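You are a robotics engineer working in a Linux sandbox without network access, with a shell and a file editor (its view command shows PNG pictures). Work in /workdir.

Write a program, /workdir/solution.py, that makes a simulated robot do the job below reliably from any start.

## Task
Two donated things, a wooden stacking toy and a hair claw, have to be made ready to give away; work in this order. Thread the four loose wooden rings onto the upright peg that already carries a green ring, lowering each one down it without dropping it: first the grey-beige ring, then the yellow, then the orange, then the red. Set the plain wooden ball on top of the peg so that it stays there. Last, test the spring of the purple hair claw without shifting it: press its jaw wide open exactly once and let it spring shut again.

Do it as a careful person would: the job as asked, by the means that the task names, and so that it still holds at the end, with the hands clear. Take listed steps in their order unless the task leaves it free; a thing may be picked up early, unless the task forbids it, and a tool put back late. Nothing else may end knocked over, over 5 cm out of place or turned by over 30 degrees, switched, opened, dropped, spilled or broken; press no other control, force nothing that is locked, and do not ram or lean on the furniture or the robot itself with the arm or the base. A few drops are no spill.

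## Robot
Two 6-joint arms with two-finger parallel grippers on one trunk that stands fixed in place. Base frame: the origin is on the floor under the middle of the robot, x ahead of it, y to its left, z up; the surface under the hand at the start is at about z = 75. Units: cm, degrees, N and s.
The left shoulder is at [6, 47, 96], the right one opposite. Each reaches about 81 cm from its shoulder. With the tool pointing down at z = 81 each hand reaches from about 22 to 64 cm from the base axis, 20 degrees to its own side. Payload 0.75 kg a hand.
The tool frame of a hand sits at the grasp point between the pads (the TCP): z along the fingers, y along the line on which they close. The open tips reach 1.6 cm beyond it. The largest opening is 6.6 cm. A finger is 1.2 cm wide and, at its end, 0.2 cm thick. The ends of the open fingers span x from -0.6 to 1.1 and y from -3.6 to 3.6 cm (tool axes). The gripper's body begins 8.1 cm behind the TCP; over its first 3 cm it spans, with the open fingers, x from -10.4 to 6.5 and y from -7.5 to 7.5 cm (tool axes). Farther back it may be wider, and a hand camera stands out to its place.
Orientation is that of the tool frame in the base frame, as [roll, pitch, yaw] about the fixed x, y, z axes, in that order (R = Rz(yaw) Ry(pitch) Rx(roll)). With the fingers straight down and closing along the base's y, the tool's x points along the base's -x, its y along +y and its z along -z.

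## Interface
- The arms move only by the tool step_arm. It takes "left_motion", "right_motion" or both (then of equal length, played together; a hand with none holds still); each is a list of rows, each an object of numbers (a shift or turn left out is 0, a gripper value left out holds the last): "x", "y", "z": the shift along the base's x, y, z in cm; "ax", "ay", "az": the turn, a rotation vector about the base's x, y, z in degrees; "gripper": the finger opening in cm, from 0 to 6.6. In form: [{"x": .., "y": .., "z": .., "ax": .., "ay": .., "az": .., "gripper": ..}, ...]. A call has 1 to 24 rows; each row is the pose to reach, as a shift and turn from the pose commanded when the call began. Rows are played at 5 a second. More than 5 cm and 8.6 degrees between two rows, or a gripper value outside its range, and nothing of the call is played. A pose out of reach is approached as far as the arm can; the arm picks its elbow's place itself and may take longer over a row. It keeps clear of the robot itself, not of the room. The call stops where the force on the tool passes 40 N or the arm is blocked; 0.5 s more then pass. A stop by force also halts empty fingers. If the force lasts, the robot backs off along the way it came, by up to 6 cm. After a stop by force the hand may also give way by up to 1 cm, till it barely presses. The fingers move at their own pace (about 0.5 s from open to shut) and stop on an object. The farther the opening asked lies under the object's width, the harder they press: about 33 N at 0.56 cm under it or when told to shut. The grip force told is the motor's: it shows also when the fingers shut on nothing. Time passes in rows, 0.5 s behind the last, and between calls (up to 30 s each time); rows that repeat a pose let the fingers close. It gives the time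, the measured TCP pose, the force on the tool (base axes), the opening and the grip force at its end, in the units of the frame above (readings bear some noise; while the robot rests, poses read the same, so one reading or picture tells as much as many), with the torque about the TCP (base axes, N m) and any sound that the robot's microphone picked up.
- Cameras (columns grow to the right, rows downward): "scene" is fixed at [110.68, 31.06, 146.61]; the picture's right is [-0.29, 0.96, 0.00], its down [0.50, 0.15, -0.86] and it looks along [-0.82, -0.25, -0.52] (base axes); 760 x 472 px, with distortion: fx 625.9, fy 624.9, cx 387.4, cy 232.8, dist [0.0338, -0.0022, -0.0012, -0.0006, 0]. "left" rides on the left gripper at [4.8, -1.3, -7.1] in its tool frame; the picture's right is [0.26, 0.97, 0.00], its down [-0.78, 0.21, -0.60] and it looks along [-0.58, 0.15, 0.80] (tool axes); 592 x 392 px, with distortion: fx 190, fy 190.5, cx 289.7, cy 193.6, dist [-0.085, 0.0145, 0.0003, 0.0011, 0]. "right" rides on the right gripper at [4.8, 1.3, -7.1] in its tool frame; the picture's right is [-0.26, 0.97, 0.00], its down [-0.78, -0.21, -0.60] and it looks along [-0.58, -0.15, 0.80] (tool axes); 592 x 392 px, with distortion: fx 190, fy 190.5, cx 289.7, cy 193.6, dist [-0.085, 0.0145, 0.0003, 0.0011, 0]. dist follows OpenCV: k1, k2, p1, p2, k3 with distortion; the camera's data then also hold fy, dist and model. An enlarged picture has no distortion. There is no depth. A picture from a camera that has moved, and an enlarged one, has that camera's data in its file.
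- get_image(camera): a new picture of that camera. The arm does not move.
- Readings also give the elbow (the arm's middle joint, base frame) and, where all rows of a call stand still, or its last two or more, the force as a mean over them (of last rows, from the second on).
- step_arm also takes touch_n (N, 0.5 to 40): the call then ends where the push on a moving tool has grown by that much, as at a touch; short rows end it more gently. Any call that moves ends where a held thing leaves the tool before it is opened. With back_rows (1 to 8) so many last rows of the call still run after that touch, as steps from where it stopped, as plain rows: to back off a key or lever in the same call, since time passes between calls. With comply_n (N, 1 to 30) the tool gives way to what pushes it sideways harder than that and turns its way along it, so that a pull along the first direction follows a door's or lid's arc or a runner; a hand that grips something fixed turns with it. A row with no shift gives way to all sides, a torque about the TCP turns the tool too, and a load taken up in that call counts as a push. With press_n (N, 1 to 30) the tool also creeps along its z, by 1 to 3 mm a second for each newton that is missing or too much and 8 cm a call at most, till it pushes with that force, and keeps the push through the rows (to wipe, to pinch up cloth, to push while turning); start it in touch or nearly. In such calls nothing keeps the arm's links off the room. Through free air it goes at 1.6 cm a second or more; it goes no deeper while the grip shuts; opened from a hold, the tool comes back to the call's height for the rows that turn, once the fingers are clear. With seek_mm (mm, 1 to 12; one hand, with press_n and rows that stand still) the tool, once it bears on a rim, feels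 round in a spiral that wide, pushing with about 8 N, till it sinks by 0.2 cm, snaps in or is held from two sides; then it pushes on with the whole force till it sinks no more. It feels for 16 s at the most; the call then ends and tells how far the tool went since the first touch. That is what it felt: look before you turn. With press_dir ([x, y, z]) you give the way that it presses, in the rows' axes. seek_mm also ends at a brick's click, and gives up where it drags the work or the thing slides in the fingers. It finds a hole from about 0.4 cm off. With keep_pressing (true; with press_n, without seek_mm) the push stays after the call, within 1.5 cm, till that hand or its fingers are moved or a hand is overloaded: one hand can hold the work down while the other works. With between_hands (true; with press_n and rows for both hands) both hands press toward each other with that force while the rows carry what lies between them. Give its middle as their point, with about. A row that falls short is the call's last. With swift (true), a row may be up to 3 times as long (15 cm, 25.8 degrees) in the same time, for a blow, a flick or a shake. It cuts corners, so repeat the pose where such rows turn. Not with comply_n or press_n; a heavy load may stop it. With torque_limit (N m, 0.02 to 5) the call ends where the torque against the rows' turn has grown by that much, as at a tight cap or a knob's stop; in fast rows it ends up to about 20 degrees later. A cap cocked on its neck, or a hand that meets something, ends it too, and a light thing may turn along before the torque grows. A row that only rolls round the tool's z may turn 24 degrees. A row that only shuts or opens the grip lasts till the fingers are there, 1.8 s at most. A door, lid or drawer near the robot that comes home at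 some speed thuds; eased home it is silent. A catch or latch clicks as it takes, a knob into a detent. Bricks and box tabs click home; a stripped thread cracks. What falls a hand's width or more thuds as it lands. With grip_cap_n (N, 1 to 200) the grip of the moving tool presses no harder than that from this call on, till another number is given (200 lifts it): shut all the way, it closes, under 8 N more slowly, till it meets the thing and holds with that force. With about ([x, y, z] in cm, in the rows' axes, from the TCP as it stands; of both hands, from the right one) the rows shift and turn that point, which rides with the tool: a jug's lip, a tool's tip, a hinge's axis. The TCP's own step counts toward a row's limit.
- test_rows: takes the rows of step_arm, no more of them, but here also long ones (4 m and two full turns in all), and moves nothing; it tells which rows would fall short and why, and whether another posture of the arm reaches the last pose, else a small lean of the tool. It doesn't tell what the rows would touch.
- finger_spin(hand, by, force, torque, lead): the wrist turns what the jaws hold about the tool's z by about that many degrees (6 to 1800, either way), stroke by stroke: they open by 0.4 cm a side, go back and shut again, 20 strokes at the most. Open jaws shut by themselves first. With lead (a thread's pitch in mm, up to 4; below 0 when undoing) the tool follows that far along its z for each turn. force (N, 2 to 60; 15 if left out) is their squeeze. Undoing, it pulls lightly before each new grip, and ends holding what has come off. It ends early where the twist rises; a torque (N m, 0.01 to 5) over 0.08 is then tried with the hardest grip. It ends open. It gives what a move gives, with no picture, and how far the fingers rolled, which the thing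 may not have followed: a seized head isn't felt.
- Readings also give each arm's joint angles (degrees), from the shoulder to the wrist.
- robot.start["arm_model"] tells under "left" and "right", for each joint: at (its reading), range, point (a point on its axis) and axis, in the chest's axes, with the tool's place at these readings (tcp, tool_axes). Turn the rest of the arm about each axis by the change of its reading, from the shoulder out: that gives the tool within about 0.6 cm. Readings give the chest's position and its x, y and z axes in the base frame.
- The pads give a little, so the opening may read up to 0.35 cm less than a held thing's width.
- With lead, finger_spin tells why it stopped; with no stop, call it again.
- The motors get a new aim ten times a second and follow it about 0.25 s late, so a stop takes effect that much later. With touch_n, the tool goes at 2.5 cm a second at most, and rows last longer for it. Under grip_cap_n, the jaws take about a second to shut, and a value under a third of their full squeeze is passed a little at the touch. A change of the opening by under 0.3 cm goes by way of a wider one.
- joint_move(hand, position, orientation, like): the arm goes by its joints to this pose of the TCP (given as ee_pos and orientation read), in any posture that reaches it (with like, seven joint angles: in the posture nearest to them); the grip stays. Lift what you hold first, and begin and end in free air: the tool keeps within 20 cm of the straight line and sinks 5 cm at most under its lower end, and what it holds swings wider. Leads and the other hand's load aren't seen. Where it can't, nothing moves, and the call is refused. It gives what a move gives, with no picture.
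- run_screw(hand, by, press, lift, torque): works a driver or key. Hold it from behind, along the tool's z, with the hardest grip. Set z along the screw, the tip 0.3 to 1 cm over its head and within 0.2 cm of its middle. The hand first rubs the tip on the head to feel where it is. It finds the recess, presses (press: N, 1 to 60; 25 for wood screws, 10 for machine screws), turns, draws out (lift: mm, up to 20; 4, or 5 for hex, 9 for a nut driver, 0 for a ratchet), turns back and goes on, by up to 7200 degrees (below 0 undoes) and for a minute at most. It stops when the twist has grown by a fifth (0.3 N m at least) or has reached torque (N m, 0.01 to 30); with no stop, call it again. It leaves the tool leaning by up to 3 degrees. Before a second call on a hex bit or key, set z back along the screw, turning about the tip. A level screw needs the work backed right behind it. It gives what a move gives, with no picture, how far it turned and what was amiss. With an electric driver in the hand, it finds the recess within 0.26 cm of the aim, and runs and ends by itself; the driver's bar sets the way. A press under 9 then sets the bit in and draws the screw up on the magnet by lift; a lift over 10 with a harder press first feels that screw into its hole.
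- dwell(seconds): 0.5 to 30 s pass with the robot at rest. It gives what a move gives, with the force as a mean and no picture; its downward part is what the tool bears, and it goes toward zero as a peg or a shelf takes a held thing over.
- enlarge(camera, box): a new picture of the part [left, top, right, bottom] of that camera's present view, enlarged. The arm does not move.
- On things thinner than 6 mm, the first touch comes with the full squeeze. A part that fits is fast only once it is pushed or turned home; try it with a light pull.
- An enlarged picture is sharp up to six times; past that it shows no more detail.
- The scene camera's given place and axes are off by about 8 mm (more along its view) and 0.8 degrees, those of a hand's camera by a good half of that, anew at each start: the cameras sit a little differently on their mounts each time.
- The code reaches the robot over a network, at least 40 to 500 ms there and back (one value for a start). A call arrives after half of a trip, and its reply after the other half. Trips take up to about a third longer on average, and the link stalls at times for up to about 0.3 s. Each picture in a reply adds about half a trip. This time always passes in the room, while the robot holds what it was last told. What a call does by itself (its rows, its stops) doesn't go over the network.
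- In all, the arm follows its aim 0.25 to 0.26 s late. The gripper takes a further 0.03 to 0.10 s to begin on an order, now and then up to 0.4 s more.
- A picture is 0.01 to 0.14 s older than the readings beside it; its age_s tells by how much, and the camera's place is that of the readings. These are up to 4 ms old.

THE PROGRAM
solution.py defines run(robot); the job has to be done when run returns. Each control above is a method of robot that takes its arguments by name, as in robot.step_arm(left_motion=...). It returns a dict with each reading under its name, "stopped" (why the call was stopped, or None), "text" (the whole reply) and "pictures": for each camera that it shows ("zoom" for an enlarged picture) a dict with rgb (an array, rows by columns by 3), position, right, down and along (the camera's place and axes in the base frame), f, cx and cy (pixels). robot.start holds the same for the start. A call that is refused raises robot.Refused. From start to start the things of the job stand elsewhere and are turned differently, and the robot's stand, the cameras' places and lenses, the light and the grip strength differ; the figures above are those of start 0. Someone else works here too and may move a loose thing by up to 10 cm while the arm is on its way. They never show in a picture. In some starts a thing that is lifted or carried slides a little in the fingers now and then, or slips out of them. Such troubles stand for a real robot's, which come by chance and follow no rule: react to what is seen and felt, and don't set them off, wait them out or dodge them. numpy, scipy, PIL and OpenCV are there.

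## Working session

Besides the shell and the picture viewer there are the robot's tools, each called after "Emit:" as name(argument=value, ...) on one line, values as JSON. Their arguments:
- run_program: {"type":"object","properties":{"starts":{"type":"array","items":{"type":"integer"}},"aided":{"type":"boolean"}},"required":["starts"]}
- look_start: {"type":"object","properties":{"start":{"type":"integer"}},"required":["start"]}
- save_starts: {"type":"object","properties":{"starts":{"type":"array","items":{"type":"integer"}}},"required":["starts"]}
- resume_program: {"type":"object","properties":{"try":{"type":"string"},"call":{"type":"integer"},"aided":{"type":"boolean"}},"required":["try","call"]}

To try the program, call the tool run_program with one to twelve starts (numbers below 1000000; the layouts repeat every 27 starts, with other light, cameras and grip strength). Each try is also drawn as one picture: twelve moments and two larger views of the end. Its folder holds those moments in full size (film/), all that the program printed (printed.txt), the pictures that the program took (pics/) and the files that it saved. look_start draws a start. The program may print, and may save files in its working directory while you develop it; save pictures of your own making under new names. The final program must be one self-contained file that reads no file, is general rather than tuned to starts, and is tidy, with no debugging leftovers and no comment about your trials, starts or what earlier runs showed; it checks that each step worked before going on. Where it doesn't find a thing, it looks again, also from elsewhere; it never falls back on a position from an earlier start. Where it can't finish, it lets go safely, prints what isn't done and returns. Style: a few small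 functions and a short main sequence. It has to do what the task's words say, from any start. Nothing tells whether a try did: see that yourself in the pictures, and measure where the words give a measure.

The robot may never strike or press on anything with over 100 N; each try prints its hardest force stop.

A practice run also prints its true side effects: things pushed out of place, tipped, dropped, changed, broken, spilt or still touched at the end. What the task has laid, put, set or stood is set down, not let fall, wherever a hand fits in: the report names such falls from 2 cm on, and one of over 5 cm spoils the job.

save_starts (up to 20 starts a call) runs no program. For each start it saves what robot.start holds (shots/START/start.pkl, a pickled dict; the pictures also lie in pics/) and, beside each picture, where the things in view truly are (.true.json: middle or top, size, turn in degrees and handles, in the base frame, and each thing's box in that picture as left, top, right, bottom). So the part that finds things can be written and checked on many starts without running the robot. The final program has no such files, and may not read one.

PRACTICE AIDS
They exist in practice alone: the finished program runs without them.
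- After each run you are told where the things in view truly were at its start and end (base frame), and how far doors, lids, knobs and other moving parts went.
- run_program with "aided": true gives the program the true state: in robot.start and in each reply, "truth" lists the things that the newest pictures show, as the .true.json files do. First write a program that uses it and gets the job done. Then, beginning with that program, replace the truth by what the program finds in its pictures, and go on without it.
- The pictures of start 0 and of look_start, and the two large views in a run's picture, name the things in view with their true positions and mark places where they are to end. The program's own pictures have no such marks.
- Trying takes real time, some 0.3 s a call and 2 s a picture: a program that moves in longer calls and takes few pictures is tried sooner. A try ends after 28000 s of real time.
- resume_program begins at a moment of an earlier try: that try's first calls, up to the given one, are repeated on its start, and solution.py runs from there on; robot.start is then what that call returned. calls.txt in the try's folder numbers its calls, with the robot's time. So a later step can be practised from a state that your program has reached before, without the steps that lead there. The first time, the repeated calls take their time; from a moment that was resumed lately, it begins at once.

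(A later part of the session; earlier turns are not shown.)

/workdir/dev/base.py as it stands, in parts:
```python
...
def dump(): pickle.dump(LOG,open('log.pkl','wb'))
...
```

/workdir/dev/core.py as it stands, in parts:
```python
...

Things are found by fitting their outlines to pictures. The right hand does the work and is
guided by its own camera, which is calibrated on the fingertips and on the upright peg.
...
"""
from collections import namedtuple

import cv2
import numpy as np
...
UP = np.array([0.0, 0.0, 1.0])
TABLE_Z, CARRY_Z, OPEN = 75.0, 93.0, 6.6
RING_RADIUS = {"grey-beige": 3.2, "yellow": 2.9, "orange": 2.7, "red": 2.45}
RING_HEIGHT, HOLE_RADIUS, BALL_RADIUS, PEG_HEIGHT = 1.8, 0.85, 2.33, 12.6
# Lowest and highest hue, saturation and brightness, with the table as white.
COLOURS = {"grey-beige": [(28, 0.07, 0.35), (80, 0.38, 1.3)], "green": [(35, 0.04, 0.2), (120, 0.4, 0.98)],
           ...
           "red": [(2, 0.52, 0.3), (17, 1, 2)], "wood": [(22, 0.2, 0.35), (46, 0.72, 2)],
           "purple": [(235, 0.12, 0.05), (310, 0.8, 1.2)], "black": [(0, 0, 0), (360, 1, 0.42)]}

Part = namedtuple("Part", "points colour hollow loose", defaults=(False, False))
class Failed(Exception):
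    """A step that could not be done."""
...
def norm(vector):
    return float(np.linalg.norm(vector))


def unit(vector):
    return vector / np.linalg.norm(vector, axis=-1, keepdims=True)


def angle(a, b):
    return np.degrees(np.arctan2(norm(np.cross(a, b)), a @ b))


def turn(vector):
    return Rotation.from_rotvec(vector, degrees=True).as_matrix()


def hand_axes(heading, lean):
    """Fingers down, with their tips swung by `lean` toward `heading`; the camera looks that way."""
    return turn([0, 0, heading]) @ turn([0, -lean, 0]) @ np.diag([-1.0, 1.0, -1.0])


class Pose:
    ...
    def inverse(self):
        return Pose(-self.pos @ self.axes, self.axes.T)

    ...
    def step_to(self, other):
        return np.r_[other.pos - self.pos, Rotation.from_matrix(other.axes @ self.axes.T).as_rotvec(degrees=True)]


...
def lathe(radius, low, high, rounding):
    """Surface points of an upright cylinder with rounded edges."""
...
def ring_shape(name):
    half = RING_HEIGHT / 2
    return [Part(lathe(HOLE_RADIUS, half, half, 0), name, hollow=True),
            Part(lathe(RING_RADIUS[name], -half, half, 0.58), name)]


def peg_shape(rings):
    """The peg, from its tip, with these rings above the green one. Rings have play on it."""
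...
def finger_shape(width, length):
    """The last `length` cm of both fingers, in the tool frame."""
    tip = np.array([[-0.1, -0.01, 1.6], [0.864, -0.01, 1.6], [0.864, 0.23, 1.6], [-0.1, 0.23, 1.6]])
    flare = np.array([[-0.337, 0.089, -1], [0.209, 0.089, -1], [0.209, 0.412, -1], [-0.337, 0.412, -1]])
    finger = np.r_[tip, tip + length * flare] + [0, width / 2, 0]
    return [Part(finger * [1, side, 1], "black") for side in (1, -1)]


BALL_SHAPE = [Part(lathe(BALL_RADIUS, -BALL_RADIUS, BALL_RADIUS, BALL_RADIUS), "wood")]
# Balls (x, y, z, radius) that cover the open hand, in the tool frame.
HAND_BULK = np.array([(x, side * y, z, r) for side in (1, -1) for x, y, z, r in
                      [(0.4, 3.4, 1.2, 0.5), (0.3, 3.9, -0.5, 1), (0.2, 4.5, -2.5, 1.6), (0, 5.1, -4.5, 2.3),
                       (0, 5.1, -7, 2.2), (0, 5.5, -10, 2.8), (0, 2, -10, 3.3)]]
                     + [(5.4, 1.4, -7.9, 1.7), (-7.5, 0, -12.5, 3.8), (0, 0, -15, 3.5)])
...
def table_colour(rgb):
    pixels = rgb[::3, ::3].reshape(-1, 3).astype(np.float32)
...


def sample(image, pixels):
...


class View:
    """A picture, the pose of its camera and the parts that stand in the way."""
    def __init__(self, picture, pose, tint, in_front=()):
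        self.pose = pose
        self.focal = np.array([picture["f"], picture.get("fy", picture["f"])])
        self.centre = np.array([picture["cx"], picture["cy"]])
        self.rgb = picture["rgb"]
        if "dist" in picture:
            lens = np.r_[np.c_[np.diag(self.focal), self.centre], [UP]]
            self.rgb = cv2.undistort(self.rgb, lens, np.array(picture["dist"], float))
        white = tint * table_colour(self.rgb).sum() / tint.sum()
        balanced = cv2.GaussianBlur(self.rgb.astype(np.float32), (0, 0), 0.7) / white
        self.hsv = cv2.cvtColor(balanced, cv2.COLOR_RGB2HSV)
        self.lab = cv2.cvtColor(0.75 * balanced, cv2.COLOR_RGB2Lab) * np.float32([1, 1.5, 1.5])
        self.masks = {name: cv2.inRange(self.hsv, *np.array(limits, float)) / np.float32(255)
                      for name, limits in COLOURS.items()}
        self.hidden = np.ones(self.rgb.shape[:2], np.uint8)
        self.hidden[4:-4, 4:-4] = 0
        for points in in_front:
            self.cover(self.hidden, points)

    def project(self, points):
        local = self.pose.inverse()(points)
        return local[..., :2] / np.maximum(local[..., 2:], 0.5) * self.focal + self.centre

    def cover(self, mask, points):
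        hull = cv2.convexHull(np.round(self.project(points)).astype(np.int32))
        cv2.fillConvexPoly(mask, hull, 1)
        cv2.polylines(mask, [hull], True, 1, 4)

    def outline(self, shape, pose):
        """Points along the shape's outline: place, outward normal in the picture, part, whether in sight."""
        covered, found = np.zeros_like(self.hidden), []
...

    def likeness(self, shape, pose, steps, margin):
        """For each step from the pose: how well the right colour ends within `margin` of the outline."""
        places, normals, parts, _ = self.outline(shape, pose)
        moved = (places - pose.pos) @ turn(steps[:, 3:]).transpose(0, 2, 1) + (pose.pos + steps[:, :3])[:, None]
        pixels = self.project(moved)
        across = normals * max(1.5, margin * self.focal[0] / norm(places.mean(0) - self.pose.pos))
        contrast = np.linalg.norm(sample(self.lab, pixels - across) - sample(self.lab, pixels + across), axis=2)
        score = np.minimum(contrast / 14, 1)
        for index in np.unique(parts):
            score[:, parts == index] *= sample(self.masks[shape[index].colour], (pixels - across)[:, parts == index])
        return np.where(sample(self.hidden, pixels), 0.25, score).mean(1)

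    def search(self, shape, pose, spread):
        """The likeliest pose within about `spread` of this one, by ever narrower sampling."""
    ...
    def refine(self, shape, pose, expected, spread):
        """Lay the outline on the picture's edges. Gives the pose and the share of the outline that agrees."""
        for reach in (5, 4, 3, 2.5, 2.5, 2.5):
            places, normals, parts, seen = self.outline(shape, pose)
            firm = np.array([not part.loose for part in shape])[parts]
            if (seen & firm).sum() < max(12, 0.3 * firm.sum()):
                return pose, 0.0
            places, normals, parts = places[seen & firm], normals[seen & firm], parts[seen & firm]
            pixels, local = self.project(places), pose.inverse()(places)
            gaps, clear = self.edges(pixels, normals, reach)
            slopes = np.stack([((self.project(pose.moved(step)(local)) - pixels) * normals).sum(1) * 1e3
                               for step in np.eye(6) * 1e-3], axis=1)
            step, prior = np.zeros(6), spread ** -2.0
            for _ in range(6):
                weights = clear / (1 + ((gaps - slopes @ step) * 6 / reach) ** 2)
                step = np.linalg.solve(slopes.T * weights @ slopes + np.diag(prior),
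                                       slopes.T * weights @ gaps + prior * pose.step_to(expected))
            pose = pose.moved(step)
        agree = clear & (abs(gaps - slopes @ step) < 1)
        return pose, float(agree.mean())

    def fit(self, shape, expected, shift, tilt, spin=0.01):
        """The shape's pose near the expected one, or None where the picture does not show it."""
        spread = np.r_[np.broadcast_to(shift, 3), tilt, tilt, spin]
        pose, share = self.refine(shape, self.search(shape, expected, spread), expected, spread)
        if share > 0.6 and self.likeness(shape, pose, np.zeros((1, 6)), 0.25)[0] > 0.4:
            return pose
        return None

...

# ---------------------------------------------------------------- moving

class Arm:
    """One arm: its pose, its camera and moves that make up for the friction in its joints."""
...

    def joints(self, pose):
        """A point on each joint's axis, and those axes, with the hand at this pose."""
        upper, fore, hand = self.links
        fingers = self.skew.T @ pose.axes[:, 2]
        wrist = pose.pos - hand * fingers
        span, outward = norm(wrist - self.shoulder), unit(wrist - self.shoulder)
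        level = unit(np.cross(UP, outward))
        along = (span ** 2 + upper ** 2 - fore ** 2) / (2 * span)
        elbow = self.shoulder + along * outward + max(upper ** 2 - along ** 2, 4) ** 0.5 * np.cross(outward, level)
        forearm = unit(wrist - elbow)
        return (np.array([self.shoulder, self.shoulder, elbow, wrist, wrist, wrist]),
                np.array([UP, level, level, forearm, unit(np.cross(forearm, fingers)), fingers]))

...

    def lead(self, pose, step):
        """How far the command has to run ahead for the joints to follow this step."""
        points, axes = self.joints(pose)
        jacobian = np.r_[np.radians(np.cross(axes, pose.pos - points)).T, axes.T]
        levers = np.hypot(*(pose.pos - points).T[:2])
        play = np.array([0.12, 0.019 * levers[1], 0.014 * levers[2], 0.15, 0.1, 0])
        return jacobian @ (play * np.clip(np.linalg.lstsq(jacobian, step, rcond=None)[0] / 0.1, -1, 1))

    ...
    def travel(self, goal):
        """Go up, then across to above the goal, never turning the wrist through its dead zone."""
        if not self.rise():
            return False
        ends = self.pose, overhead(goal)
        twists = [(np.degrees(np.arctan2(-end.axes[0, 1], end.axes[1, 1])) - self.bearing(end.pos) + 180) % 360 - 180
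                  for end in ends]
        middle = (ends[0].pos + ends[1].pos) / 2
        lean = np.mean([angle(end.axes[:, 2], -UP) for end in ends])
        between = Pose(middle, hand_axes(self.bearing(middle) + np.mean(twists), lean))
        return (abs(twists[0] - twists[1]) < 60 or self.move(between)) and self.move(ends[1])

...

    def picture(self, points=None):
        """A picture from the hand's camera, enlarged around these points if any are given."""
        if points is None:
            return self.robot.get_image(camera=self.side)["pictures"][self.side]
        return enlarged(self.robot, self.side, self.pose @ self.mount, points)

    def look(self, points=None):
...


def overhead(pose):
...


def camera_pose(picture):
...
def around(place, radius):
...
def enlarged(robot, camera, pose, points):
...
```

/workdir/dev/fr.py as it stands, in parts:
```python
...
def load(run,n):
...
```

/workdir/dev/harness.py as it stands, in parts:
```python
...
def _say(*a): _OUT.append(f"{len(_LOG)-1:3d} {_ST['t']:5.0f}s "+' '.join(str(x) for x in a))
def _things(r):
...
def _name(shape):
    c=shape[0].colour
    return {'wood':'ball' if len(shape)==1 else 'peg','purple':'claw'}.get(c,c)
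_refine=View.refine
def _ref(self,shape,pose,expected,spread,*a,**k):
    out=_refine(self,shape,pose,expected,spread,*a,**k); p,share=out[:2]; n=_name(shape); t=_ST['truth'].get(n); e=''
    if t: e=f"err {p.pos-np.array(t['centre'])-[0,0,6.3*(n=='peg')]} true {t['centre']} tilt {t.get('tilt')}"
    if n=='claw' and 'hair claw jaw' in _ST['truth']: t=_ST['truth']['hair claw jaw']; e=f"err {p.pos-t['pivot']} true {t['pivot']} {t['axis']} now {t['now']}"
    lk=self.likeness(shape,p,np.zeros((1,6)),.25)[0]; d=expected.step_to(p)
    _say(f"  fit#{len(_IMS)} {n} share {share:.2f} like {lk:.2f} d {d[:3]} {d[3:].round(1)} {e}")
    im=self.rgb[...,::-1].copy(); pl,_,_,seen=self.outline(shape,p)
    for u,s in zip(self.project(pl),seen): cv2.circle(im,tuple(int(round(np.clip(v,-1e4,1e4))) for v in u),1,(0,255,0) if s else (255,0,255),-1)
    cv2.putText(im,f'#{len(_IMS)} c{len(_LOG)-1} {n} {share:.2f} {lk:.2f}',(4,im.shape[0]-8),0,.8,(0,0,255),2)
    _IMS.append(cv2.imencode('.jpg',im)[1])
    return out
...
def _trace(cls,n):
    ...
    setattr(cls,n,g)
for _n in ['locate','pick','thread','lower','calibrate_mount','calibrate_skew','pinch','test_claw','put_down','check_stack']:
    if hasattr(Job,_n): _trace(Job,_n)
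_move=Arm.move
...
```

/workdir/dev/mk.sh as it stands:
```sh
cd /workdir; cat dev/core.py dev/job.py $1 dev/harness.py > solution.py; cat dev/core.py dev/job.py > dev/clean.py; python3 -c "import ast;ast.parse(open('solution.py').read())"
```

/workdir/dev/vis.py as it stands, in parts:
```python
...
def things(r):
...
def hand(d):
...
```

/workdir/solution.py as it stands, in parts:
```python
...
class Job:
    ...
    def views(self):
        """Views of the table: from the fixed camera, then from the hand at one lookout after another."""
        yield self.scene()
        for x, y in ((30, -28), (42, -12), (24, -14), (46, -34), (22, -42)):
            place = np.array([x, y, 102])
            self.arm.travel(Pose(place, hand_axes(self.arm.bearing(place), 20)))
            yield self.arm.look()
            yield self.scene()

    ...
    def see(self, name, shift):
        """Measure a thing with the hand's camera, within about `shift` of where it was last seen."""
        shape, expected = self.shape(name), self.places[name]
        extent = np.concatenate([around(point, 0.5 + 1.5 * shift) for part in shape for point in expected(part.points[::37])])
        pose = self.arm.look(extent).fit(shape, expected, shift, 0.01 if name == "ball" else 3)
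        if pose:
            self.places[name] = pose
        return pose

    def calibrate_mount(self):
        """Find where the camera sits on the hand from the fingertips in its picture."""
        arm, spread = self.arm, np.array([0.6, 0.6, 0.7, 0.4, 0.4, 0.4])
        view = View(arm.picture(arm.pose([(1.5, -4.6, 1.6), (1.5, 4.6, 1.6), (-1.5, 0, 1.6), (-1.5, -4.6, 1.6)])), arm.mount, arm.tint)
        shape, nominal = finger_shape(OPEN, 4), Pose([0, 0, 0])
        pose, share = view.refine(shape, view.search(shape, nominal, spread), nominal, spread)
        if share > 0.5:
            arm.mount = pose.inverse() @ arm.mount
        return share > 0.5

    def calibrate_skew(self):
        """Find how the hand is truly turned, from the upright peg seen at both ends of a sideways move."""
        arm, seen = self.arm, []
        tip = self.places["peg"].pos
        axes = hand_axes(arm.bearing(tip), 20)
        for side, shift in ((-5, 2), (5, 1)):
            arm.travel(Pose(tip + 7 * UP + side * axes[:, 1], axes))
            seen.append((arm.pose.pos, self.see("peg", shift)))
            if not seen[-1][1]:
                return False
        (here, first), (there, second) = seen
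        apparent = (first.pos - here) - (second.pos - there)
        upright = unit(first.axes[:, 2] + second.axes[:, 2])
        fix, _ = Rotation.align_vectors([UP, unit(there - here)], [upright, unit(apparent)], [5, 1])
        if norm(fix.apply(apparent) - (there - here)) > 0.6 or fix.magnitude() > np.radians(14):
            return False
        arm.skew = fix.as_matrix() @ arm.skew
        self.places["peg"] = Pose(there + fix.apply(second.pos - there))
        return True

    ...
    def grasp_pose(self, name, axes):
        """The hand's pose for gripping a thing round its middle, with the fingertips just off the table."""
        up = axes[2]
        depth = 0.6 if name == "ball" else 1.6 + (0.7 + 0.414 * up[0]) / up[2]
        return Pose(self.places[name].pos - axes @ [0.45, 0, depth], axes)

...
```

```bash
cd /workdir; python3 - <<'E'
import re
s=open('dev/core.py').read()
def rep(a,b):
    global s
    assert s.count(a)==1,(s.count(a),a)
    s=s.replace(a,b)
rep('75.0, 93.0, 6.6','75.0, 95.0, 6.6')
rep('''# Lowest and highest hue''','''# How far above the table each thing's origin lies: the peg's tip, the claw's hinge, the others' middle.
HEIGHT = {"peg": PEG_HEIGHT, **dict.fromkeys(RING_RADIUS, RING_HEIGHT / 2), "ball": 2.2, "claw": 3.1}
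# Lowest and highest hue''')
rep('''           "purple": [(235, 0.12, 0.05), (310, 0.8, 1.2)], "black": [(0, 0, 0), (360, 1, 0.42)]}''',
'''           "ball": [(27.5, 0.28, 0.35), (43, 0.72, 2)], "purple": [(235, 0.1, 0.05), (320, 0.8, 1.2)],
           "black": [(0, 0, 0), (360, 1, 0.42)]}''')
rep('''BALL_SHAPE = [Part(lathe(BALL_RADIUS, -BALL_RADIUS, BALL_RADIUS, BALL_RADIUS), "wood")]
''','''def claw_shape():
    """The shut claw as one lump, from the middle of its hinge, which runs along y."""
    bends = np.array([(1.57, 4.08, -0.5), (2.05, 4.08, -1.6), (1.56, 4.08, -2.66), (0.3, 4.08, -2.8)])
    rib = (bends[:, None] + lathe(0.27, -0.27, 0.27, 0.27)[::13]).reshape(-1, 3)
    quarter = np.r_[rib, [(0.52, 4.47, 0.22), (0.52, 4.47, -0.22), (1.25, 2, 1.17), (1.1, 2, 1.3)]]
    return [Part(np.concatenate([quarter * [x, y, 1] for x in (1, -1) for y in (1, -1)]), "purple")]


BALL_SHAPE = [Part(lathe(BALL_RADIUS, -BALL_RADIUS, BALL_RADIUS, BALL_RADIUS), "ball")]
''')
rep('''            self.cover(self.hidden, points)

    def project''','''            self.cover(self.hidden, points)
        self.fill_claw()

    def fill_claw(self):
        """Paint over the gaps between the claw's teeth, so that it has one plain outline."""
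        mask = cv2.medianBlur(np.uint8(self.masks["purple"]) & (1 - self.hidden), 3)
        mask = cv2.morphologyEx(mask, cv2.MORPH_CLOSE, np.ones((3, 3)))
        for patch in cv2.findContours(mask, cv2.RETR_EXTERNAL, cv2.CHAIN_APPROX_SIMPLE)[0]:
            if cv2.contourArea(patch) > 250:
                cv2.fillConvexPoly(self.masks["purple"], cv2.convexHull(patch), 1)
                cv2.fillConvexPoly(self.lab, cv2.convexHull(patch), (30, 40, -40))

    def project''')
rep('''        agree = clear & (abs(gaps - slopes @ step) < 1)
''','''        agree = clear & (abs(gaps - slopes @ step) < max(1, 0.04 * self.scale(pose.pos)))
''')
rep('''max(1.5, margin * self.focal[0] / norm(places.mean(0) - self.pose.pos))''','''max(1.5, margin * self.scale(places.mean(0)))''')
rep('''    def cover(self, mask, points):''','''    def scale(self, place):
        """Pixels to the centimetre at this place."""
        return self.focal[0] / norm(place - self.pose.pos)

    def cover(self, mask, points):''')
rep('''< max(12, 0.3 * firm.sum()):''','''< np.clip(0.3 * firm.sum(), 12, 25):''')
rep('''        """For each step from the pose: how well the right colour ends within `margin` of the outline."""''',
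'''        """For each step from the pose: how well the right colour ends within `margin` of the outline."""''')
rep('''    def likeness(self, shape, pose, steps, margin):''','''    def likeness(self, shape, pose, steps, margin, unseen=0.25):''')
rep('''        return np.where(sample(self.hidden, pixels), 0.25, score).mean(1)''','''        return np.nanmean(np.where(sample(self.hidden, pixels), unseen, score), axis=1)''')
i=s.index('    def fit(self'); j=s.index('# ---------------------------------------------------------------- moving')
s=s[:i]+'''    def fit(self, shape, expected, shift, tilt=3):
        """The shape's pose near the expected one, or None where the picture does not show it."""
        tilt = 0.01 if shape is BALL_SHAPE else tilt
        spread = np.r_[np.broadcast_to(shift, 3), tilt, tilt, 15 if shape is CLAW_SHAPE else 0.01]
        pose, share = self.refine(shape, self.search(shape, expected, spread), expected, spread)
        if share > 0.6 and self.likeness(shape, pose, np.zeros((1, 6)), 0.25, np.nan)[0] > 0.45:
            return pose
        return None

    def find(self, shape, height):
        """Search the whole table within reach for a shape whose origin lies `height` above it."""
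        grid = np.arange(-4, 4, 0.4)
        steps = np.array([(x, y, 0, 0, 0, 0) for x in grid for y in grid])
        spots = []
        for x, y, yaw in product(range(18, 76, 8), range(-54, 20, 8), (0, 45, 90, 135) if shape is CLAW_SHAPE else (0,)):
            cell = Pose([x, y, TABLE_Z + height], turn([0, 0, yaw]))
            if sample(self.masks[shape[0].colour] * (1 - self.hidden), self.project(cell.pos + steps[:, :3])).any():
                scores = self.likeness(shape, cell, steps, 0.45)
                spots.append((scores.max(), cell.moved(steps[scores.argmax()])))
        for score, spot in sorted(spots, key=lambda spot: -spot[0])[:3]:
            pose = self.fit(shape, spot, 0.6) if score > 0.4 else None
            if pose:
                return pose
        return None


'''+s[j:]
rep('from collections import namedtuple\n','from collections import namedtuple\nfrom itertools import product\n')
rep('''BALL_SHAPE = [Part(''','''CLAW_SHAPE = claw_shape()
BALL_SHAPE = [Part(''')
i=s.index('    def lead(self'); j=s.index('    def picture(self')
s=s[:i]+'''    def jacobian(self, pose):
        points, axes = self.joints(pose)
        return np.r_[np.radians(np.cross(axes, pose.pos - points)).T, axes.T]

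    def turns(self, pose, step):
        """How far each joint turns for this step."""
        return np.linalg.lstsq(self.jacobian(pose), step, rcond=None)[0]

    def lead(self, pose, step, less):
        """How far the command has to run ahead for the joints to follow this step."""
        levers = np.hypot(*(pose.pos - self.joints(pose)[0]).T[:2])
        play = (np.array([0.12, 0.019 * levers[1], 0.014 * levers[2], 0.15, 0.1, 0]) - less).clip(0)
        return self.jacobian(pose) @ (play * np.clip(self.turns(pose, step) / 0.1, -1, 1))

    def play(self, steps, widths=(), **options):
        rows = [dict(zip(("x", "y", "z", "ax", "ay", "az"), map(float, step))) for step in steps]
        for row, width in zip(rows, widths):
            row["gripper"] = float(width)
        self.reading = self.robot.step_arm(**{self.side + "_motion": rows}, **options)
        if self.reading["stopped"]:
            raise Failed(f"the arm was stopped: {self.reading['stopped']}")

    def move(self, goal, pace=2.5, less=0):
        """Go straight to the goal at `pace` cm a row, with each joint's lead cut by `less`."""
        start = self.pose
        step = start.step_to(goal)
        count = int(max(norm(step[:3]) / pace, norm(step[3:]) / 5.5)) + 1
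        if count > 20:
            self.move(start.moved(step / 2), pace)
            self.move(goal, pace * 1.1)
        else:
            rows = [part + self.lead(start.moved(part), step, less) for part in np.linspace(step / count, step, count)]
            self.play(rows + [rows[-1]] * 2 + [step])

    def settle(self, goal, within=0.07, pace=1.0):
        """Move, and correct until the readings are that near the goal (twice that in height)."""
        less, before = 0, 0
        for _ in range(7):
            step = self.pose.step_to(goal)
            if norm(step[:3] * [1, 1, 0.5]) < within:
                return
            turns = self.turns(self.pose, step)
            less, before = less + np.minimum(0.3 * abs(turns), 0.07) * (turns * before < 0), turns
            self.move(goal, pace, less)
        if norm(goal.pos - self.pose.pos) > within + 0.3:
            raise Failed("the hand cannot get to its place")

    def rise(self):
        if self.pose.pos[2] < CARRY_Z - 1.5:
            self.move(overhead(self.pose), 1.5)

    def travel(self, goal):
        """Go up, then across to above the goal, never turning the wrist through its dead zone."""
        self.rise()
        ends = self.pose, overhead(goal)
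        twists = [(np.degrees(np.arctan2(-end.axes[0, 1], end.axes[1, 1])) - self.bearing(end.pos) + 180) % 360 - 180
                  for end in ends]
        if abs(twists[0] - twists[1]) > 100:
            middle = (ends[0].pos + ends[1].pos) / 2
            lean = np.mean([angle(end.axes[:, 2], -UP) for end in ends])
            self.move(Pose(middle, hand_axes(self.bearing(middle) + np.mean(twists), lean)))
        self.move(ends[1])

    def grip(self, width, rows=3):
        widths = np.r_[np.linspace(min(self.width, OPEN), width, rows + 1)[1:], [width] * 4].clip(0, OPEN)
        self.play(np.zeros((len(widths), 6)), widths)

'''+s[j:]
open('dev/core.py','w').write(s)
E
cat > dev/job.py <<'E'


# ---------------------------------------------------------------- knowing where things are

class Table:
    """Where each thing was last seen, and what is on the peg."""

    def __init__(self, robot, arm):
        self.robot, self.arm = robot, arm
        self.places, self.stacked = {}, []
        self.lens = robot.start["pictures"]["scene"]
        self.offset = np.zeros(3)  # from where the fixed camera sees a thing to where the hand's camera does

    def shape(self, name):
        if name == "peg":
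            return peg_shape([ring for ring in self.stacked if ring in RING_RADIUS])
        return {"ball": BALL_SHAPE, "claw": CLAW_SHAPE}.get(name) or ring_shape(name)

    def scene(self):
        corners = np.array([(x, y, TABLE_Z + 3) for x in (16, 70) for y in (-52, 14)])
        picture = enlarged(self.robot, "scene", camera_pose(self.lens), corners)
        return View(picture, camera_pose(self.lens) + self.offset, table_colour(self.lens["rgb"]))

    def views(self):
        """Views of the table: from the fixed camera, then from the hand at one lookout after another."""
        yield self.scene()
        for x, y in ((30, -28), (42, -12), (24, -14), (46, -34), (22, -42)):
            place = np.array([x, y, 102])
            self.arm.travel(Pose(place, hand_axes(self.arm.bearing(place), 20)))
            yield self.arm.look()
            yield self.scene()

    def survey(self, view, skip=None):
        """Note where the view shows the things. True if any of them is at a new place."""
        moved = False
        for name in HEIGHT:
            if name in self.stacked or name == skip:
                continue
            shape, known = self.shape(name), self.places.get(name)
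            pose = known and view.fit(shape, known, 0.8) or view.find(shape, HEIGHT[name])
            if pose and not (known and norm(pose.pos - known.pos) < 2):
                self.places[name], moved = upright(pose), True
            for part in shape if pose else ():
                view.cover(view.hidden, pose(part.points))
        return moved

    def locate(self, name, skip=None):
        """The thing's pose. If that is not known, search for it."""
        views = self.views()
        while name not in self.places:
            view = next(views, None)
            if not view:
                raise Failed(f"cannot find the {label(name)}")
            self.survey(view, skip)
        return self.places[name]

    def see(self, name, shift, view=None):
        """Measure a thing with the hand's camera, within about `shift` of where it was last seen."""
        shape, expected = self.shape(name), self.places.pop(name)
        view = view or self.arm.look(extent(shape, expected, 0.5 + 1.5 * shift))
        pose = view.fit(shape, upright(expected), shift)
        if not pose:
            raise Failed(f"the {label(name)} is not where it was")
        self.places[name] = pose
        return pose

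    def blocks(self, name):
        """A thing's bulk as upright blocks: half width, half length, radius added to both, and height."""
        if name == "peg":
            top = (0, 0, BALL_RADIUS, PEG_HEIGHT + 2.7) if "ball" in self.stacked else (0, 0, 0.6, PEG_HEIGHT)
            return [top, (0, 0, 3.6, RING_HEIGHT * (2 + len(self.stacked)))]
        if name == "claw":
            return [(2.3, 4.5, 0, 3.2), (1.3, 2, 0, 4.4)]
        return [(0, 0, RING_RADIUS.get(name, BALL_RADIUS), 2 * HEIGHT[name])]

    def clearance(self, hand, skip):
        """The gap between the hand at this pose and the nearest thing."""
        gaps = [np.inf]
        for name, pose in self.places.items():
            balls = upright(pose).inverse()(hand(HAND_BULK[:, :3])) + HEIGHT[name] * UP
            for *half, radius, top in self.blocks(name) if name != skip else ():
                aside = np.hypot(*(abs(balls[:, :2]) - half).clip(0).T) - radius
                gaps.append(min(np.hypot(aside.clip(0), (balls[:, 2] - top).clip(0)) - HAND_BULK[:, 3]))
        return min(gaps)

    def easiest(self, name, hands):
        """Of these poses of the hand at a thing, the one within easy reach and clear of the other things."""
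        def cost(hand):
            strain = max(self.arm.strain(hand), self.arm.strain(overhead(hand)))
            crowding = max(0, 3 - self.clearance(hand, name)) ** 2
            return strain + crowding + abs(angle(hand.axes[:, 2], -UP) - 25) / 10 + abs(self.arm.twist(hand)) / 100

        best = min(hands, key=cost)
        if cost(best) == np.inf:
            raise Failed(f"the {label(name)} is out of reach")
        return best


def label(name):
    return name + " ring" if name in RING_RADIUS else name


def upright(pose):
    return Pose(pose.pos, turn([0, 0, heading(pose)]))


def heading(pose):
    return np.degrees(np.arctan2(-pose.axes[0, 1], pose.axes[1, 1]))


def extent(shape, pose, margin):
    return np.concatenate([around(point, margin) for part in shape for point in pose(part.points[::17])])


# ---------------------------------------------------------------- the job

class Job:
    def __init__(self, robot):
        self.robot, self.arm = robot, Arm(robot, "right")
        self.table = Table(robot, self.arm)
        self.held = None  # the pose, in the tool frame, of the thing in the hand

    def prepare(self):
        left = Arm(self.robot, "left")
        left.reading = self.arm.reading
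        if left.pose.pos[1] < 35:
            left.move(Pose([38, 46, 108], hand_axes(0, 0)), 3.5)
        tip = self.table.locate("peg").pos
        self.arm.travel(Pose(tip + 7 * UP, hand_axes(self.arm.bearing(tip), 22)))
        self.calibrate_mount()
        self.calibrate_skew()

    def calibrate_mount(self):
        """Find where the camera sits on the hand from the fingertips in its picture."""
        arm, spread = self.arm, np.array([0.6, 0.6, 0.7, 0.4, 0.4, 0.4])
        tips = arm.pose([(1.5, -4.6, 1.6), (1.5, 4.6, 1.6), (-1.5, 0, 1.6), (-1.5, -4.6, 1.6)])
        view = View(arm.picture(tips), arm.mount, arm.tint)
        shape, nominal = finger_shape(OPEN, 4), Pose([0, 0, 0])
        pose, share = view.refine(shape, view.search(shape, nominal, spread), nominal, spread)
        if share < 0.5:
            raise Failed("cannot make out the fingertips")
        arm.mount = pose.inverse() @ arm.mount

    def calibrate_skew(self):
        """Find how the hand is truly turned, from the upright peg seen at both ends of a sideways move."""
        arm, table, middle, seen = self.arm, self.table, self.arm.pose, []
        for side, shift in ((-5, 2), (5, 1)):
            arm.move(middle + side * middle.axes[:, 1])
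            seen.append((arm.pose.pos, table.see("peg", shift)))
        (here, first), (there, second) = seen
        apparent = (first.pos - here) - (second.pos - there)
        axis = unit(first.axes[:, 2] + second.axes[:, 2])
        fix, _ = Rotation.align_vectors([UP, unit(there - here)], [axis, unit(apparent)], [5, 1])
        if norm(fix.apply(apparent) - (there - here)) > 0.6 or fix.magnitude() > np.radians(14):
            raise Failed("two views of the peg disagree")
        arm.skew = fix.as_matrix() @ arm.skew
        table.places["peg"] = peg = Pose(there + fix.apply(second.pos - there))
        from_afar = table.scene().fit(table.shape("peg"), peg, [2, 2, 0.1])
        if from_afar:
            table.offset += peg.pos - from_afar.pos
            table.places = {"peg": peg}

    def grasp_pose(self, name, axes):
        """The hand's pose for gripping a thing round its middle, with the fingertips just off the table."""
        up = axes[2]
        depth = 0.6 if name == "ball" else 1.6 + (0.7 + 0.414 * up[0]) / up[2]
        return Pose(self.table.places[name].pos - axes @ [0.45, 0, depth], axes)

    def go_over(self, name, poses):
        """Travel to above the easiest of the hand's poses at a thing, and again if things were moved meanwhile."""
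        for _ in range(3):
            goal = self.table.easiest(name, poses(self.table.locate(name)))
            self.arm.travel(goal)
            if not self.table.survey(self.table.scene()):
                break
        return goal.axes

    def pick(self, name):
        arm, table = self.arm, self.table
        axes = self.go_over(name, lambda pose: [self.grasp_pose(name, hand_axes(arm.bearing(pose.pos) + twist, lean))
                                                for twist in range(-150, 151, 10) for lean in range(15, 56, 5)])
        for shift, height in ((2, 6), (0.6, 2.4)):
            table.see(name, shift)
            arm.settle(self.grasp_pose(name, axes) + height * UP, shift / 4, 2)
        table.see(name, 0.3)
        goal = self.grasp_pose(name, axes)
        arm.settle(goal + 1.9 * UP)
        arm.settle(goal, 0.1, 0.5)
        pose = table.see(name, 0.3)
        if norm(self.grasp_pose(name, axes).pos - arm.pose.pos) > 0.4:
            raise Failed(f"the {label(name)} is not between the fingers")
        del table.places[name]
        arm.grip(0, rows=6)
        self.held = arm.pose.inverse() @ Pose(pose.pos)
        self.check_grip(name)

    def holds(self, name):
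        return self.held and -0.8 < self.arm.width - 2 * RING_RADIUS.get(name, BALL_RADIUS) < 0.1

    def check_grip(self, name):
        if not self.holds(name):
            raise Failed(f"the {label(name)} is not in the hand")

    def over_peg(self, name, gap, ahead=0):
        """The hand's pose that holds the thing level, its underside `gap` above the peg's tip and `ahead` beyond."""
        tip, up = self.table.places["peg"].pos, self.held.axes[:, 2]
        bearing = self.arm.bearing(tip)
        axes = hand_axes(bearing, np.degrees(np.arctan2(-up[0], -up[2])))
        return Pose(tip + turn([0, 0, bearing]) @ [ahead, 0, gap] - axes @ self.held(-HEIGHT[name] * UP), axes)

    def measure(self, name, shift):
        """Measure the thing in the hand and the peg in one picture."""
        arm, table, shape = self.arm, self.table, self.table.shape(name)
        self.check_grip(name)
        view = arm.look(np.r_[extent(shape, arm.pose @ self.held, 0.8),
                              extent(table.shape("peg"), table.places["peg"], 0.5 + shift)])
        pose = view.fit(shape, arm.pose @ self.held, 0.3, 4)
        if not pose:
            raise Failed(f"cannot make out the {label(name)} in the hand")
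        self.held = arm.pose.inverse() @ pose
        view.cover(view.hidden, pose(shape[-1].points))
        table.see("peg", shift, view)

    def align(self, name):
        """Bring the hole of the thing in the hand just above the tip of the peg."""
        arm = self.arm
        self.table.locate("peg", skip=name)
        lean = angle(self.held.axes[:, 2], -UP)
        arm.travel(self.over_peg(name, 6, (25 - lean) * 0.45))
        self.measure(name, 1.2)
        arm.settle(self.over_peg(name, 2, (3 if name in RING_RADIUS else 2) - (lean - 25) * 0.08), 0.3)
        self.measure(name, 0.3)
        arm.settle(self.over_peg(name, 0.5))

    def lower(self, name):
        arm, shape = self.arm, self.table.shape(name)
        rest = self.seat(name) - HEIGHT[name] + 0.1
        for gap in np.linspace(-0.6, rest, int(-rest / 2.5) + 2):
            arm.look(around(arm.pose(self.held.pos), 5)).fit(shape, arm.pose @ self.held, 0.3, 4)
            arm.move(self.over_peg(name, gap), 0.5)
            self.check_grip(name)
            if arm.pose.pos[2] > self.over_peg(name, gap).pos[2] + 0.45:
                raise Failed(f"the {label(name)} does not go down the peg")
        arm.settle(self.over_peg(name, rest), 0.1)
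        arm.look(around(arm.pose(self.held.pos), 5)).fit(shape, arm.pose @ self.held, 0.3, 4)

    def seat(self, name):
        """How far above the peg's tip the thing's middle lies once it is in its place."""
        return 0.3 if name == "ball" else RING_HEIGHT * (2.5 + len(self.table.stacked)) - PEG_HEIGHT

    def let_go(self):
        self.held = None
        self.arm.grip(min(OPEN, self.arm.width + 1.4))
        self.arm.rise()
        self.arm.grip(OPEN)

    def is_seated(self, name):
        """Look whether the thing is in its place on the peg."""
        arm, table = self.arm, self.table
        peg = table.locate("peg", skip=name)
        bearing = arm.bearing(peg.pos)
        arm.travel(Pose(peg.pos + turn([0, 0, bearing]) @ [-4, 0, 8], hand_axes(bearing, 22)))
        shape = table.shape("peg")
        view = arm.look(extent(shape, peg, 3))
        ring = table.shape(name)[-1:] if name in RING_RADIUS else BALL_SHAPE
        pose = view.fit(ring, Pose(peg.pos + self.seat(name) * UP), 0.8)
        if pose:
            view.cover(view.hidden, pose(ring[0].points))
            peg = table.see("peg", 0.8, view)
        return pose and norm(peg(self.seat(name) * UP) - pose.pos) < 0.8

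    def stack(self, name):
        if not self.holds(name):
            if self.arm.width < OPEN - 0.1:
                self.let_go()
            self.pick(name)
        self.align(name)
        self.lower(name)
        self.let_go()
        if not self.is_seated(name):
            raise Failed(f"the {label(name)} is not on the peg")
        self.table.stacked.append(name)


def persist(step, *arguments):
    """Do a step, and begin it anew where it goes wrong."""
    for left in range(3, -1, -1):
        try:
            return step(*arguments)
        except Failed as trouble:
            if not left:
                raise
            print(f"Trying again: {trouble}.")


def run(robot):
    job = Job(robot)
    persist(job.prepare)
    for name in [*RING_RADIUS, "ball"]:
        persist(job.stack, name)
E
python3 - <<'E'
s=open('/workdir/dev/core.py').read()
a='''        twists = [(np.degrees(np.arctan2(-end.axes[0, 1], end.axes[1, 1])) - self.bearing(end.pos) + 180) % 360 - 180
                  for end in ends]
'''
assert a in s
s=s.replace(a,'        twists = [self.twist(end) for end in ends]\n')
s=s.replace('''    def joints(self, pose):''','''    def twist(self, pose):
        """How far the hand at this pose is turned from facing away from the shoulder."""
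        return (heading(pose) - self.bearing(pose.pos) + 180) % 360 - 180

    def joints(self, pose):''')
open('/workdir/dev/core.py','w').write(s)
s=open('/workdir/dev/harness.py').read()
s=s.replace("{'wood':'ball' if len(shape)==1 else 'peg','purple':'claw'}","{'wood':'peg','purple':'claw'}")
s=s.replace("lk=self.likeness(shape,p,np.zeros((1,6)),.25)[0]","lk=self.likeness(shape,p,np.zeros((1,6)),.25,np.nan)[0] if share else 0")
s=s.replace("""for _n in ['locate','pick','thread','lower','calibrate_mount','calibrate_skew','pinch','test_claw','put_down','check_stack']:
    if hasattr(Job,_n): _trace(Job,_n)""","""for _n in ['survey','pick','align','lower','calibrate_mount','calibrate_skew','pinch','test_claw','put_down','is_seated','let_go']:
    for _c in (Job,Table):
        if hasattr(_c,_n): _trace(_c,_n)
import builtins as _bi
def print(*a): _say('PRINT',*a); _bi.print(*a)""")
open('/workdir/dev/harness.py','w').write(s)
E
sh dev/mk.sh; cat > dev/t_find.py <<'E'
import sys,json,time,pickle; sys.path.insert(0,'.')
import solution as S, numpy as np
from multiprocessing import Pool
cn=sys.argv[1]; t0=time.time()
class R: pass
def one(s):
    S._OUT.clear(); S._IMS.clear()
    r=R(); r.start=d=pickle.load(open(f'shots/{s}/start.pkl','rb')); p=d['pictures'][cn]; T={}
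    for c in ['scene','right']: T.update(S._things({'truth':json.load(open(f'shots/{s}/pics/000_{c}.true.json'))['things']}))
    S._ST['truth']=T; v=S.View(p,S.camera_pose(p),S.table_colour(p['rgb'])); t=S.Job(r).table; t.survey(v); o=[]
    T['claw']={'centre':T['hair claw jaw']['pivot']}
    for n in S.HEIGHT:
        w=[l.split() for l in S._OUT if f' {n} share' in l]; r=t.places.get(n)
        o.append(f"{n[:3]} "+','.join(f'{x[5]}/{x[7]}'.replace('0.','.') for x in w)+(' NONE' if r is None else f" {np.hypot(*(r.pos-T[n]['centre'])[:2]):.1f}"))
    return f"{s} "+'|'.join(o)+(f" y{S.heading(r):.0f}" if r else ''),list(S._IMS)
I=[]
for l,i in Pool(4).map(one,eval(sys.argv[2])): print(len(I),l); I+=i
print(time.time()-t0); pickle.dump(I,open('view/ims.pkl','wb'))
E
nproc; OMP_NUM_THREADS=1 python3 dev/t_find.py scene 'range(40)'
```

```text
2
0 0 peg .93/.86 1.2|gre .92/.97 0.8|yel 1.00/1.00 1.2|ora 1.00/.97 1.6|red .95/1.00 1.5|bal 1.00/.99 0.8|cla .78/.90 1.0 y0
7 1 peg .89/.84 1.5|gre .84/.96 1.6|yel 1.00/.77 1.8|ora 1.00/.95 2.0|red 1.00/.99 2.1|bal 1.00/.99 1.9|cla .93/.86 2.3 y4
14 2 peg .90/.83 0.6|gre .87/.96 0.9|yel 1.00/.93 0.9|ora 1.00/.92 0.9|red .97/.92 0.9|bal 1.00/.98 1.2|cla .82/.89 0.9 y5
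21 3 peg .97/.82 2.1|gre .79/.93 1.9|yel .98/.99 1.9|ora .95/.95 2.3|red .78/.93 2.3|bal 1.00/.72 1.7|cla .68/.74 1.8 y3
28 4 peg .95/.83 0.5|gre .94/.98 0.7|yel 1.00/1.00 0.8|ora 1.00/1.00 0.8|red 1.00/1.00 0.8|bal .95/1.00 0.9|cla .79/.90 0.8 y-0
35 5 peg .93/.87 3.0|gre .85/.95 2.7|yel .96/.94 2.9|ora .96/.94 2.8|red .87/.97 3.1|bal .60/.76 NONE|cla .62/.69 3.5 y2
42 6 peg .97/.86 2.8|gre .96/.93 2.2|yel 1.00/.99 2.5|ora 1.00/.95 2.6|red .85/.95 3.1|bal 1.00/.90 2.6|cla .78/.90 2.8 y-1
49 7 peg .97/.86 1.0|gre .93/.97 0.9|yel 1.00/.99 0.9|ora 1.00/1.00 1.2|red .95/1.00 1.0|bal 1.00/.89 0.9|cla .87/.92 0.9 y-1
56 8 peg .88/.86 1.0|gre .80/.99 1.2|yel 1.00/.96 1.0|ora .96/.95 1.2|red 1.00/.97 0.9|bal 1.00/.98 1.1|cla .87/.94 0.8 y4
63 9 peg .90/.76 1.2|gre .81/.96 1.2|yel 1.00/.97 1.4|ora 1.00/.99 1.2|red .93/1.00 1.3|bal 1.00/1.00 1.3|cla .90/.97 1.5 y1
70 10 peg .88/.82 3.5|gre .76/.94 3.1|yel 1.00/.94 3.3|ora .93/.91 3.5|red .85/.97 3.7|bal 1.00/.98 3.1|cla .84/.97 3.4 y-1
77 11 peg .94/.83 1.3|gre 1.00/.97 1.3|yel 1.00/1.00 1.3|ora 1.00/.99 1.4|red .94/1.00 1.3|bal 1.00/.80 1.3|cla .82/.92 1.3 y0
84 12 peg .94/.86 0.8|gre .89/.93 0.4|yel 1.00/1.00 0.3|ora 1.00/.98 0.5|red 1.00/.99 0.4|bal .92/.78 0.2|cla .77/.86 0.3 y1
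91 13 peg .93/.84 1.0|gre 1.00/1.00 1.1|yel 1.00/.98 1.1|ora .95/.95 1.2|red .75/.97 1.2|bal .95/1.00 1.0|cla .81/.89 0.8 y-1
98 14 peg .93/.82 0.8|gre .81/.95 0.8|yel 1.00/.99 0.9|ora 1.00/.99 0.4|red 1.00/.97 0.8|bal 1.00/1.00 1.3|cla .91/1.00 1.2 y1
105 15 peg .92/.85 2.0|gre .87/.93 1.6|yel 1.00/.99 1.7|ora 1.00/.98 1.7|red 1.00/.94 1.9|bal 1.00/.93 1.7|cla .71/.81 1.8 y-2
112 16 peg .88/.86 1.2|gre .92/.93 0.7|yel 1.00/.97 0.8|ora .95/.94 0.6|red .92/.99 0.9|bal .69/.91 0.7|cla .64/.81 1.0 y-1
119 17 peg .90/.83 0.5|gre .74/.90 0.5|yel 1.00/.99 0.6|ora 1.00/.98 0.4|red 1.00/.99 0.6|bal 1.00/1.00 0.7|cla .85/.92 0.8 y-1
126 18 peg .90/.86 2.1|gre .94/.98 2.6|yel 1.00/1.00 2.0|ora 1.00/.99 1.5|red .77/.88 1.5|bal .80/.88 2.5|cla .60/.75,.57/.71 NONE
134 19 peg .94/.84 1.0|gre .90/.89 1.3|yel 1.00/.99 1.3|ora 1.00/.96 1.3|red .97/.99 1.2|bal 1.00/.93 1.3|cla .78/.88 1.3 y-2
141 20 peg .97/.87 0.9|gre 1.00/1.00 0.6|yel 1.00/.97 0.4|ora .94/.86 1.0|red .82/.79 0.8|bal .95/.82 0.3|cla .77/.86 0.5 y-1
148 21 peg .97/.83 1.8|gre .90/.96 1.2|yel 1.00/.99 1.3|ora 1.00/.95 1.6|red .93/.99 1.6|bal .91/.75 0.9|cla .68/.81 1.2 y-0
155 22 peg .83/.83 1.0|gre .79/.95 1.2|yel .93/.99 1.3|ora .82/.95 1.2|red .78/.96 1.2|bal 1.00/1.00 1.4|cla .75/.78 1.4 y2
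162 23 peg .95/.84 0.7|gre 1.00/.99 0.2|yel 1.00/.96 0.4|ora 1.00/.84 0.7|red .81/1.00 0.8|bal .61/.71 0.2|cla .81/.97 0.6 y0
169 24 peg 1.00/.85 1.7|gre .85/.96 1.7|yel 1.00/.99 1.7|ora .88/.89 2.1|red .88/.88 1.9|bal 1.00/.98 1.5|cla .71/.87 1.7 y0
176 25 peg .94/.84 2.0|gre .96/.98 1.4|yel 1.00/1.00 1.8|ora 1.00/1.00 1.9|red .98/1.00 1.9|bal 1.00/1.00 1.9|cla 1.00/1.00 2.3 y-1
183 26 peg .89/.82 1.1|gre .87/.93 0.7|yel 1.00/1.00 0.6|ora 1.00/.99 1.2|red 1.00/1.00 0.8|bal 1.00/.85 0.7|cla .96/.98 0.4 y-2
190 27 peg .97/.88 0.7|gre .96/.98 0.5|yel .95/.98 0.5|ora .98/.89 0.7|red .85/.93 0.7|bal .87/.81 0.5|cla .74/.76 0.6 y0
197 28 peg .97/.84 2.7|gre .96/.97 2.4|yel 1.00/1.00 2.7|ora 1.00/.97 3.0|red 1.00/1.00 3.0|bal 1.00/.96 2.5|cla .89/.96 2.6 y-2
204 29 peg .97/.88 2.2|gre .98/.97 2.3|yel 1.00/.97 1.9|ora 1.00/.97 2.2|red 1.00/.98 2.1|bal .55/.75,1.00/.65 1.6|cla .93/.98 1.7 y-0
212 30 peg .98/.87 1.3|gre .91/.98 1.1|yel 1.00/1.00 1.1|ora 1.00/.93 1.1|red .94/1.00 1.4|bal .88/.95 1.1|cla .79/.86 1.0 y-1
219 31 peg .97/.82 2.0|gre .89/.90 2.0|yel 1.00/.95 2.4|ora 1.00/.82 2.4|red 1.00/.96 2.4|bal 1.00/.82 2.4|cla .91/.94 2.6 y-2
226 32 peg 1.00/.88 1.3|gre 1.00/1.00 0.8|yel 1.00/.94 0.7|ora 1.00/.80 0.8|red 1.00/.97 0.8|bal 1.00/.96 0.6|cla .77/.88 0.7 y0
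233 33 peg .91/.82 0.7|gre .76/.87 0.8|yel 1.00/.93 1.0|ora 1.00/.90 1.0|red 1.00/.75 1.1|bal 1.00/.98 0.8|cla .88/.95 1.0 y2
240 34 peg .97/.86 0.6|gre 1.00/.98 0.6|yel 1.00/.99 0.4|ora .97/.97 0.7|red .97/1.00 0.5|bal 1.00/1.00 0.3|cla .93/.96 0.4 y-1
247 35 peg .94/.78 0.8|gre .98/.98 0.8|yel 1.00/.99 0.9|ora 1.00/.83 1.2|red 1.00/.97 1.0|bal 1.00/.96 0.7|cla .66/.80 0.6 y2
254 36 peg 1.00/.87 1.5|gre 1.00/.99 1.6|yel 1.00/.98 1.6|ora 1.00/.95 1.7|red 1.00/.93 1.6|bal 1.00/.91 1.6|cla .96/.98 1.4 y-1
261 37 peg .97/.76 1.2|gre .78/.93 1.5|yel 1.00/1.00 1.6|ora 1.00/.99 1.3|red .94/.99 1.6|bal 1.00/1.00 1.6|cla .84/.93 2.0 y3
268 38 peg .94/.75 0.5|gre .96/.98 0.4|yel .96/.97 0.5|ora 1.00/.95 0.5|red .93/.99 0.5|bal 1.00/.98 0.5|cla .91/.96 0.5 y-1
275 39 peg .91/.81 1.0|gre .72/.85 0.7|yel .89/.98 0.8|ora .90/.92 1.1|red .75/.93 1.0|bal 1.00/.81 0.8|cla .79/.87 0.9 y1
45.75436234474182
```

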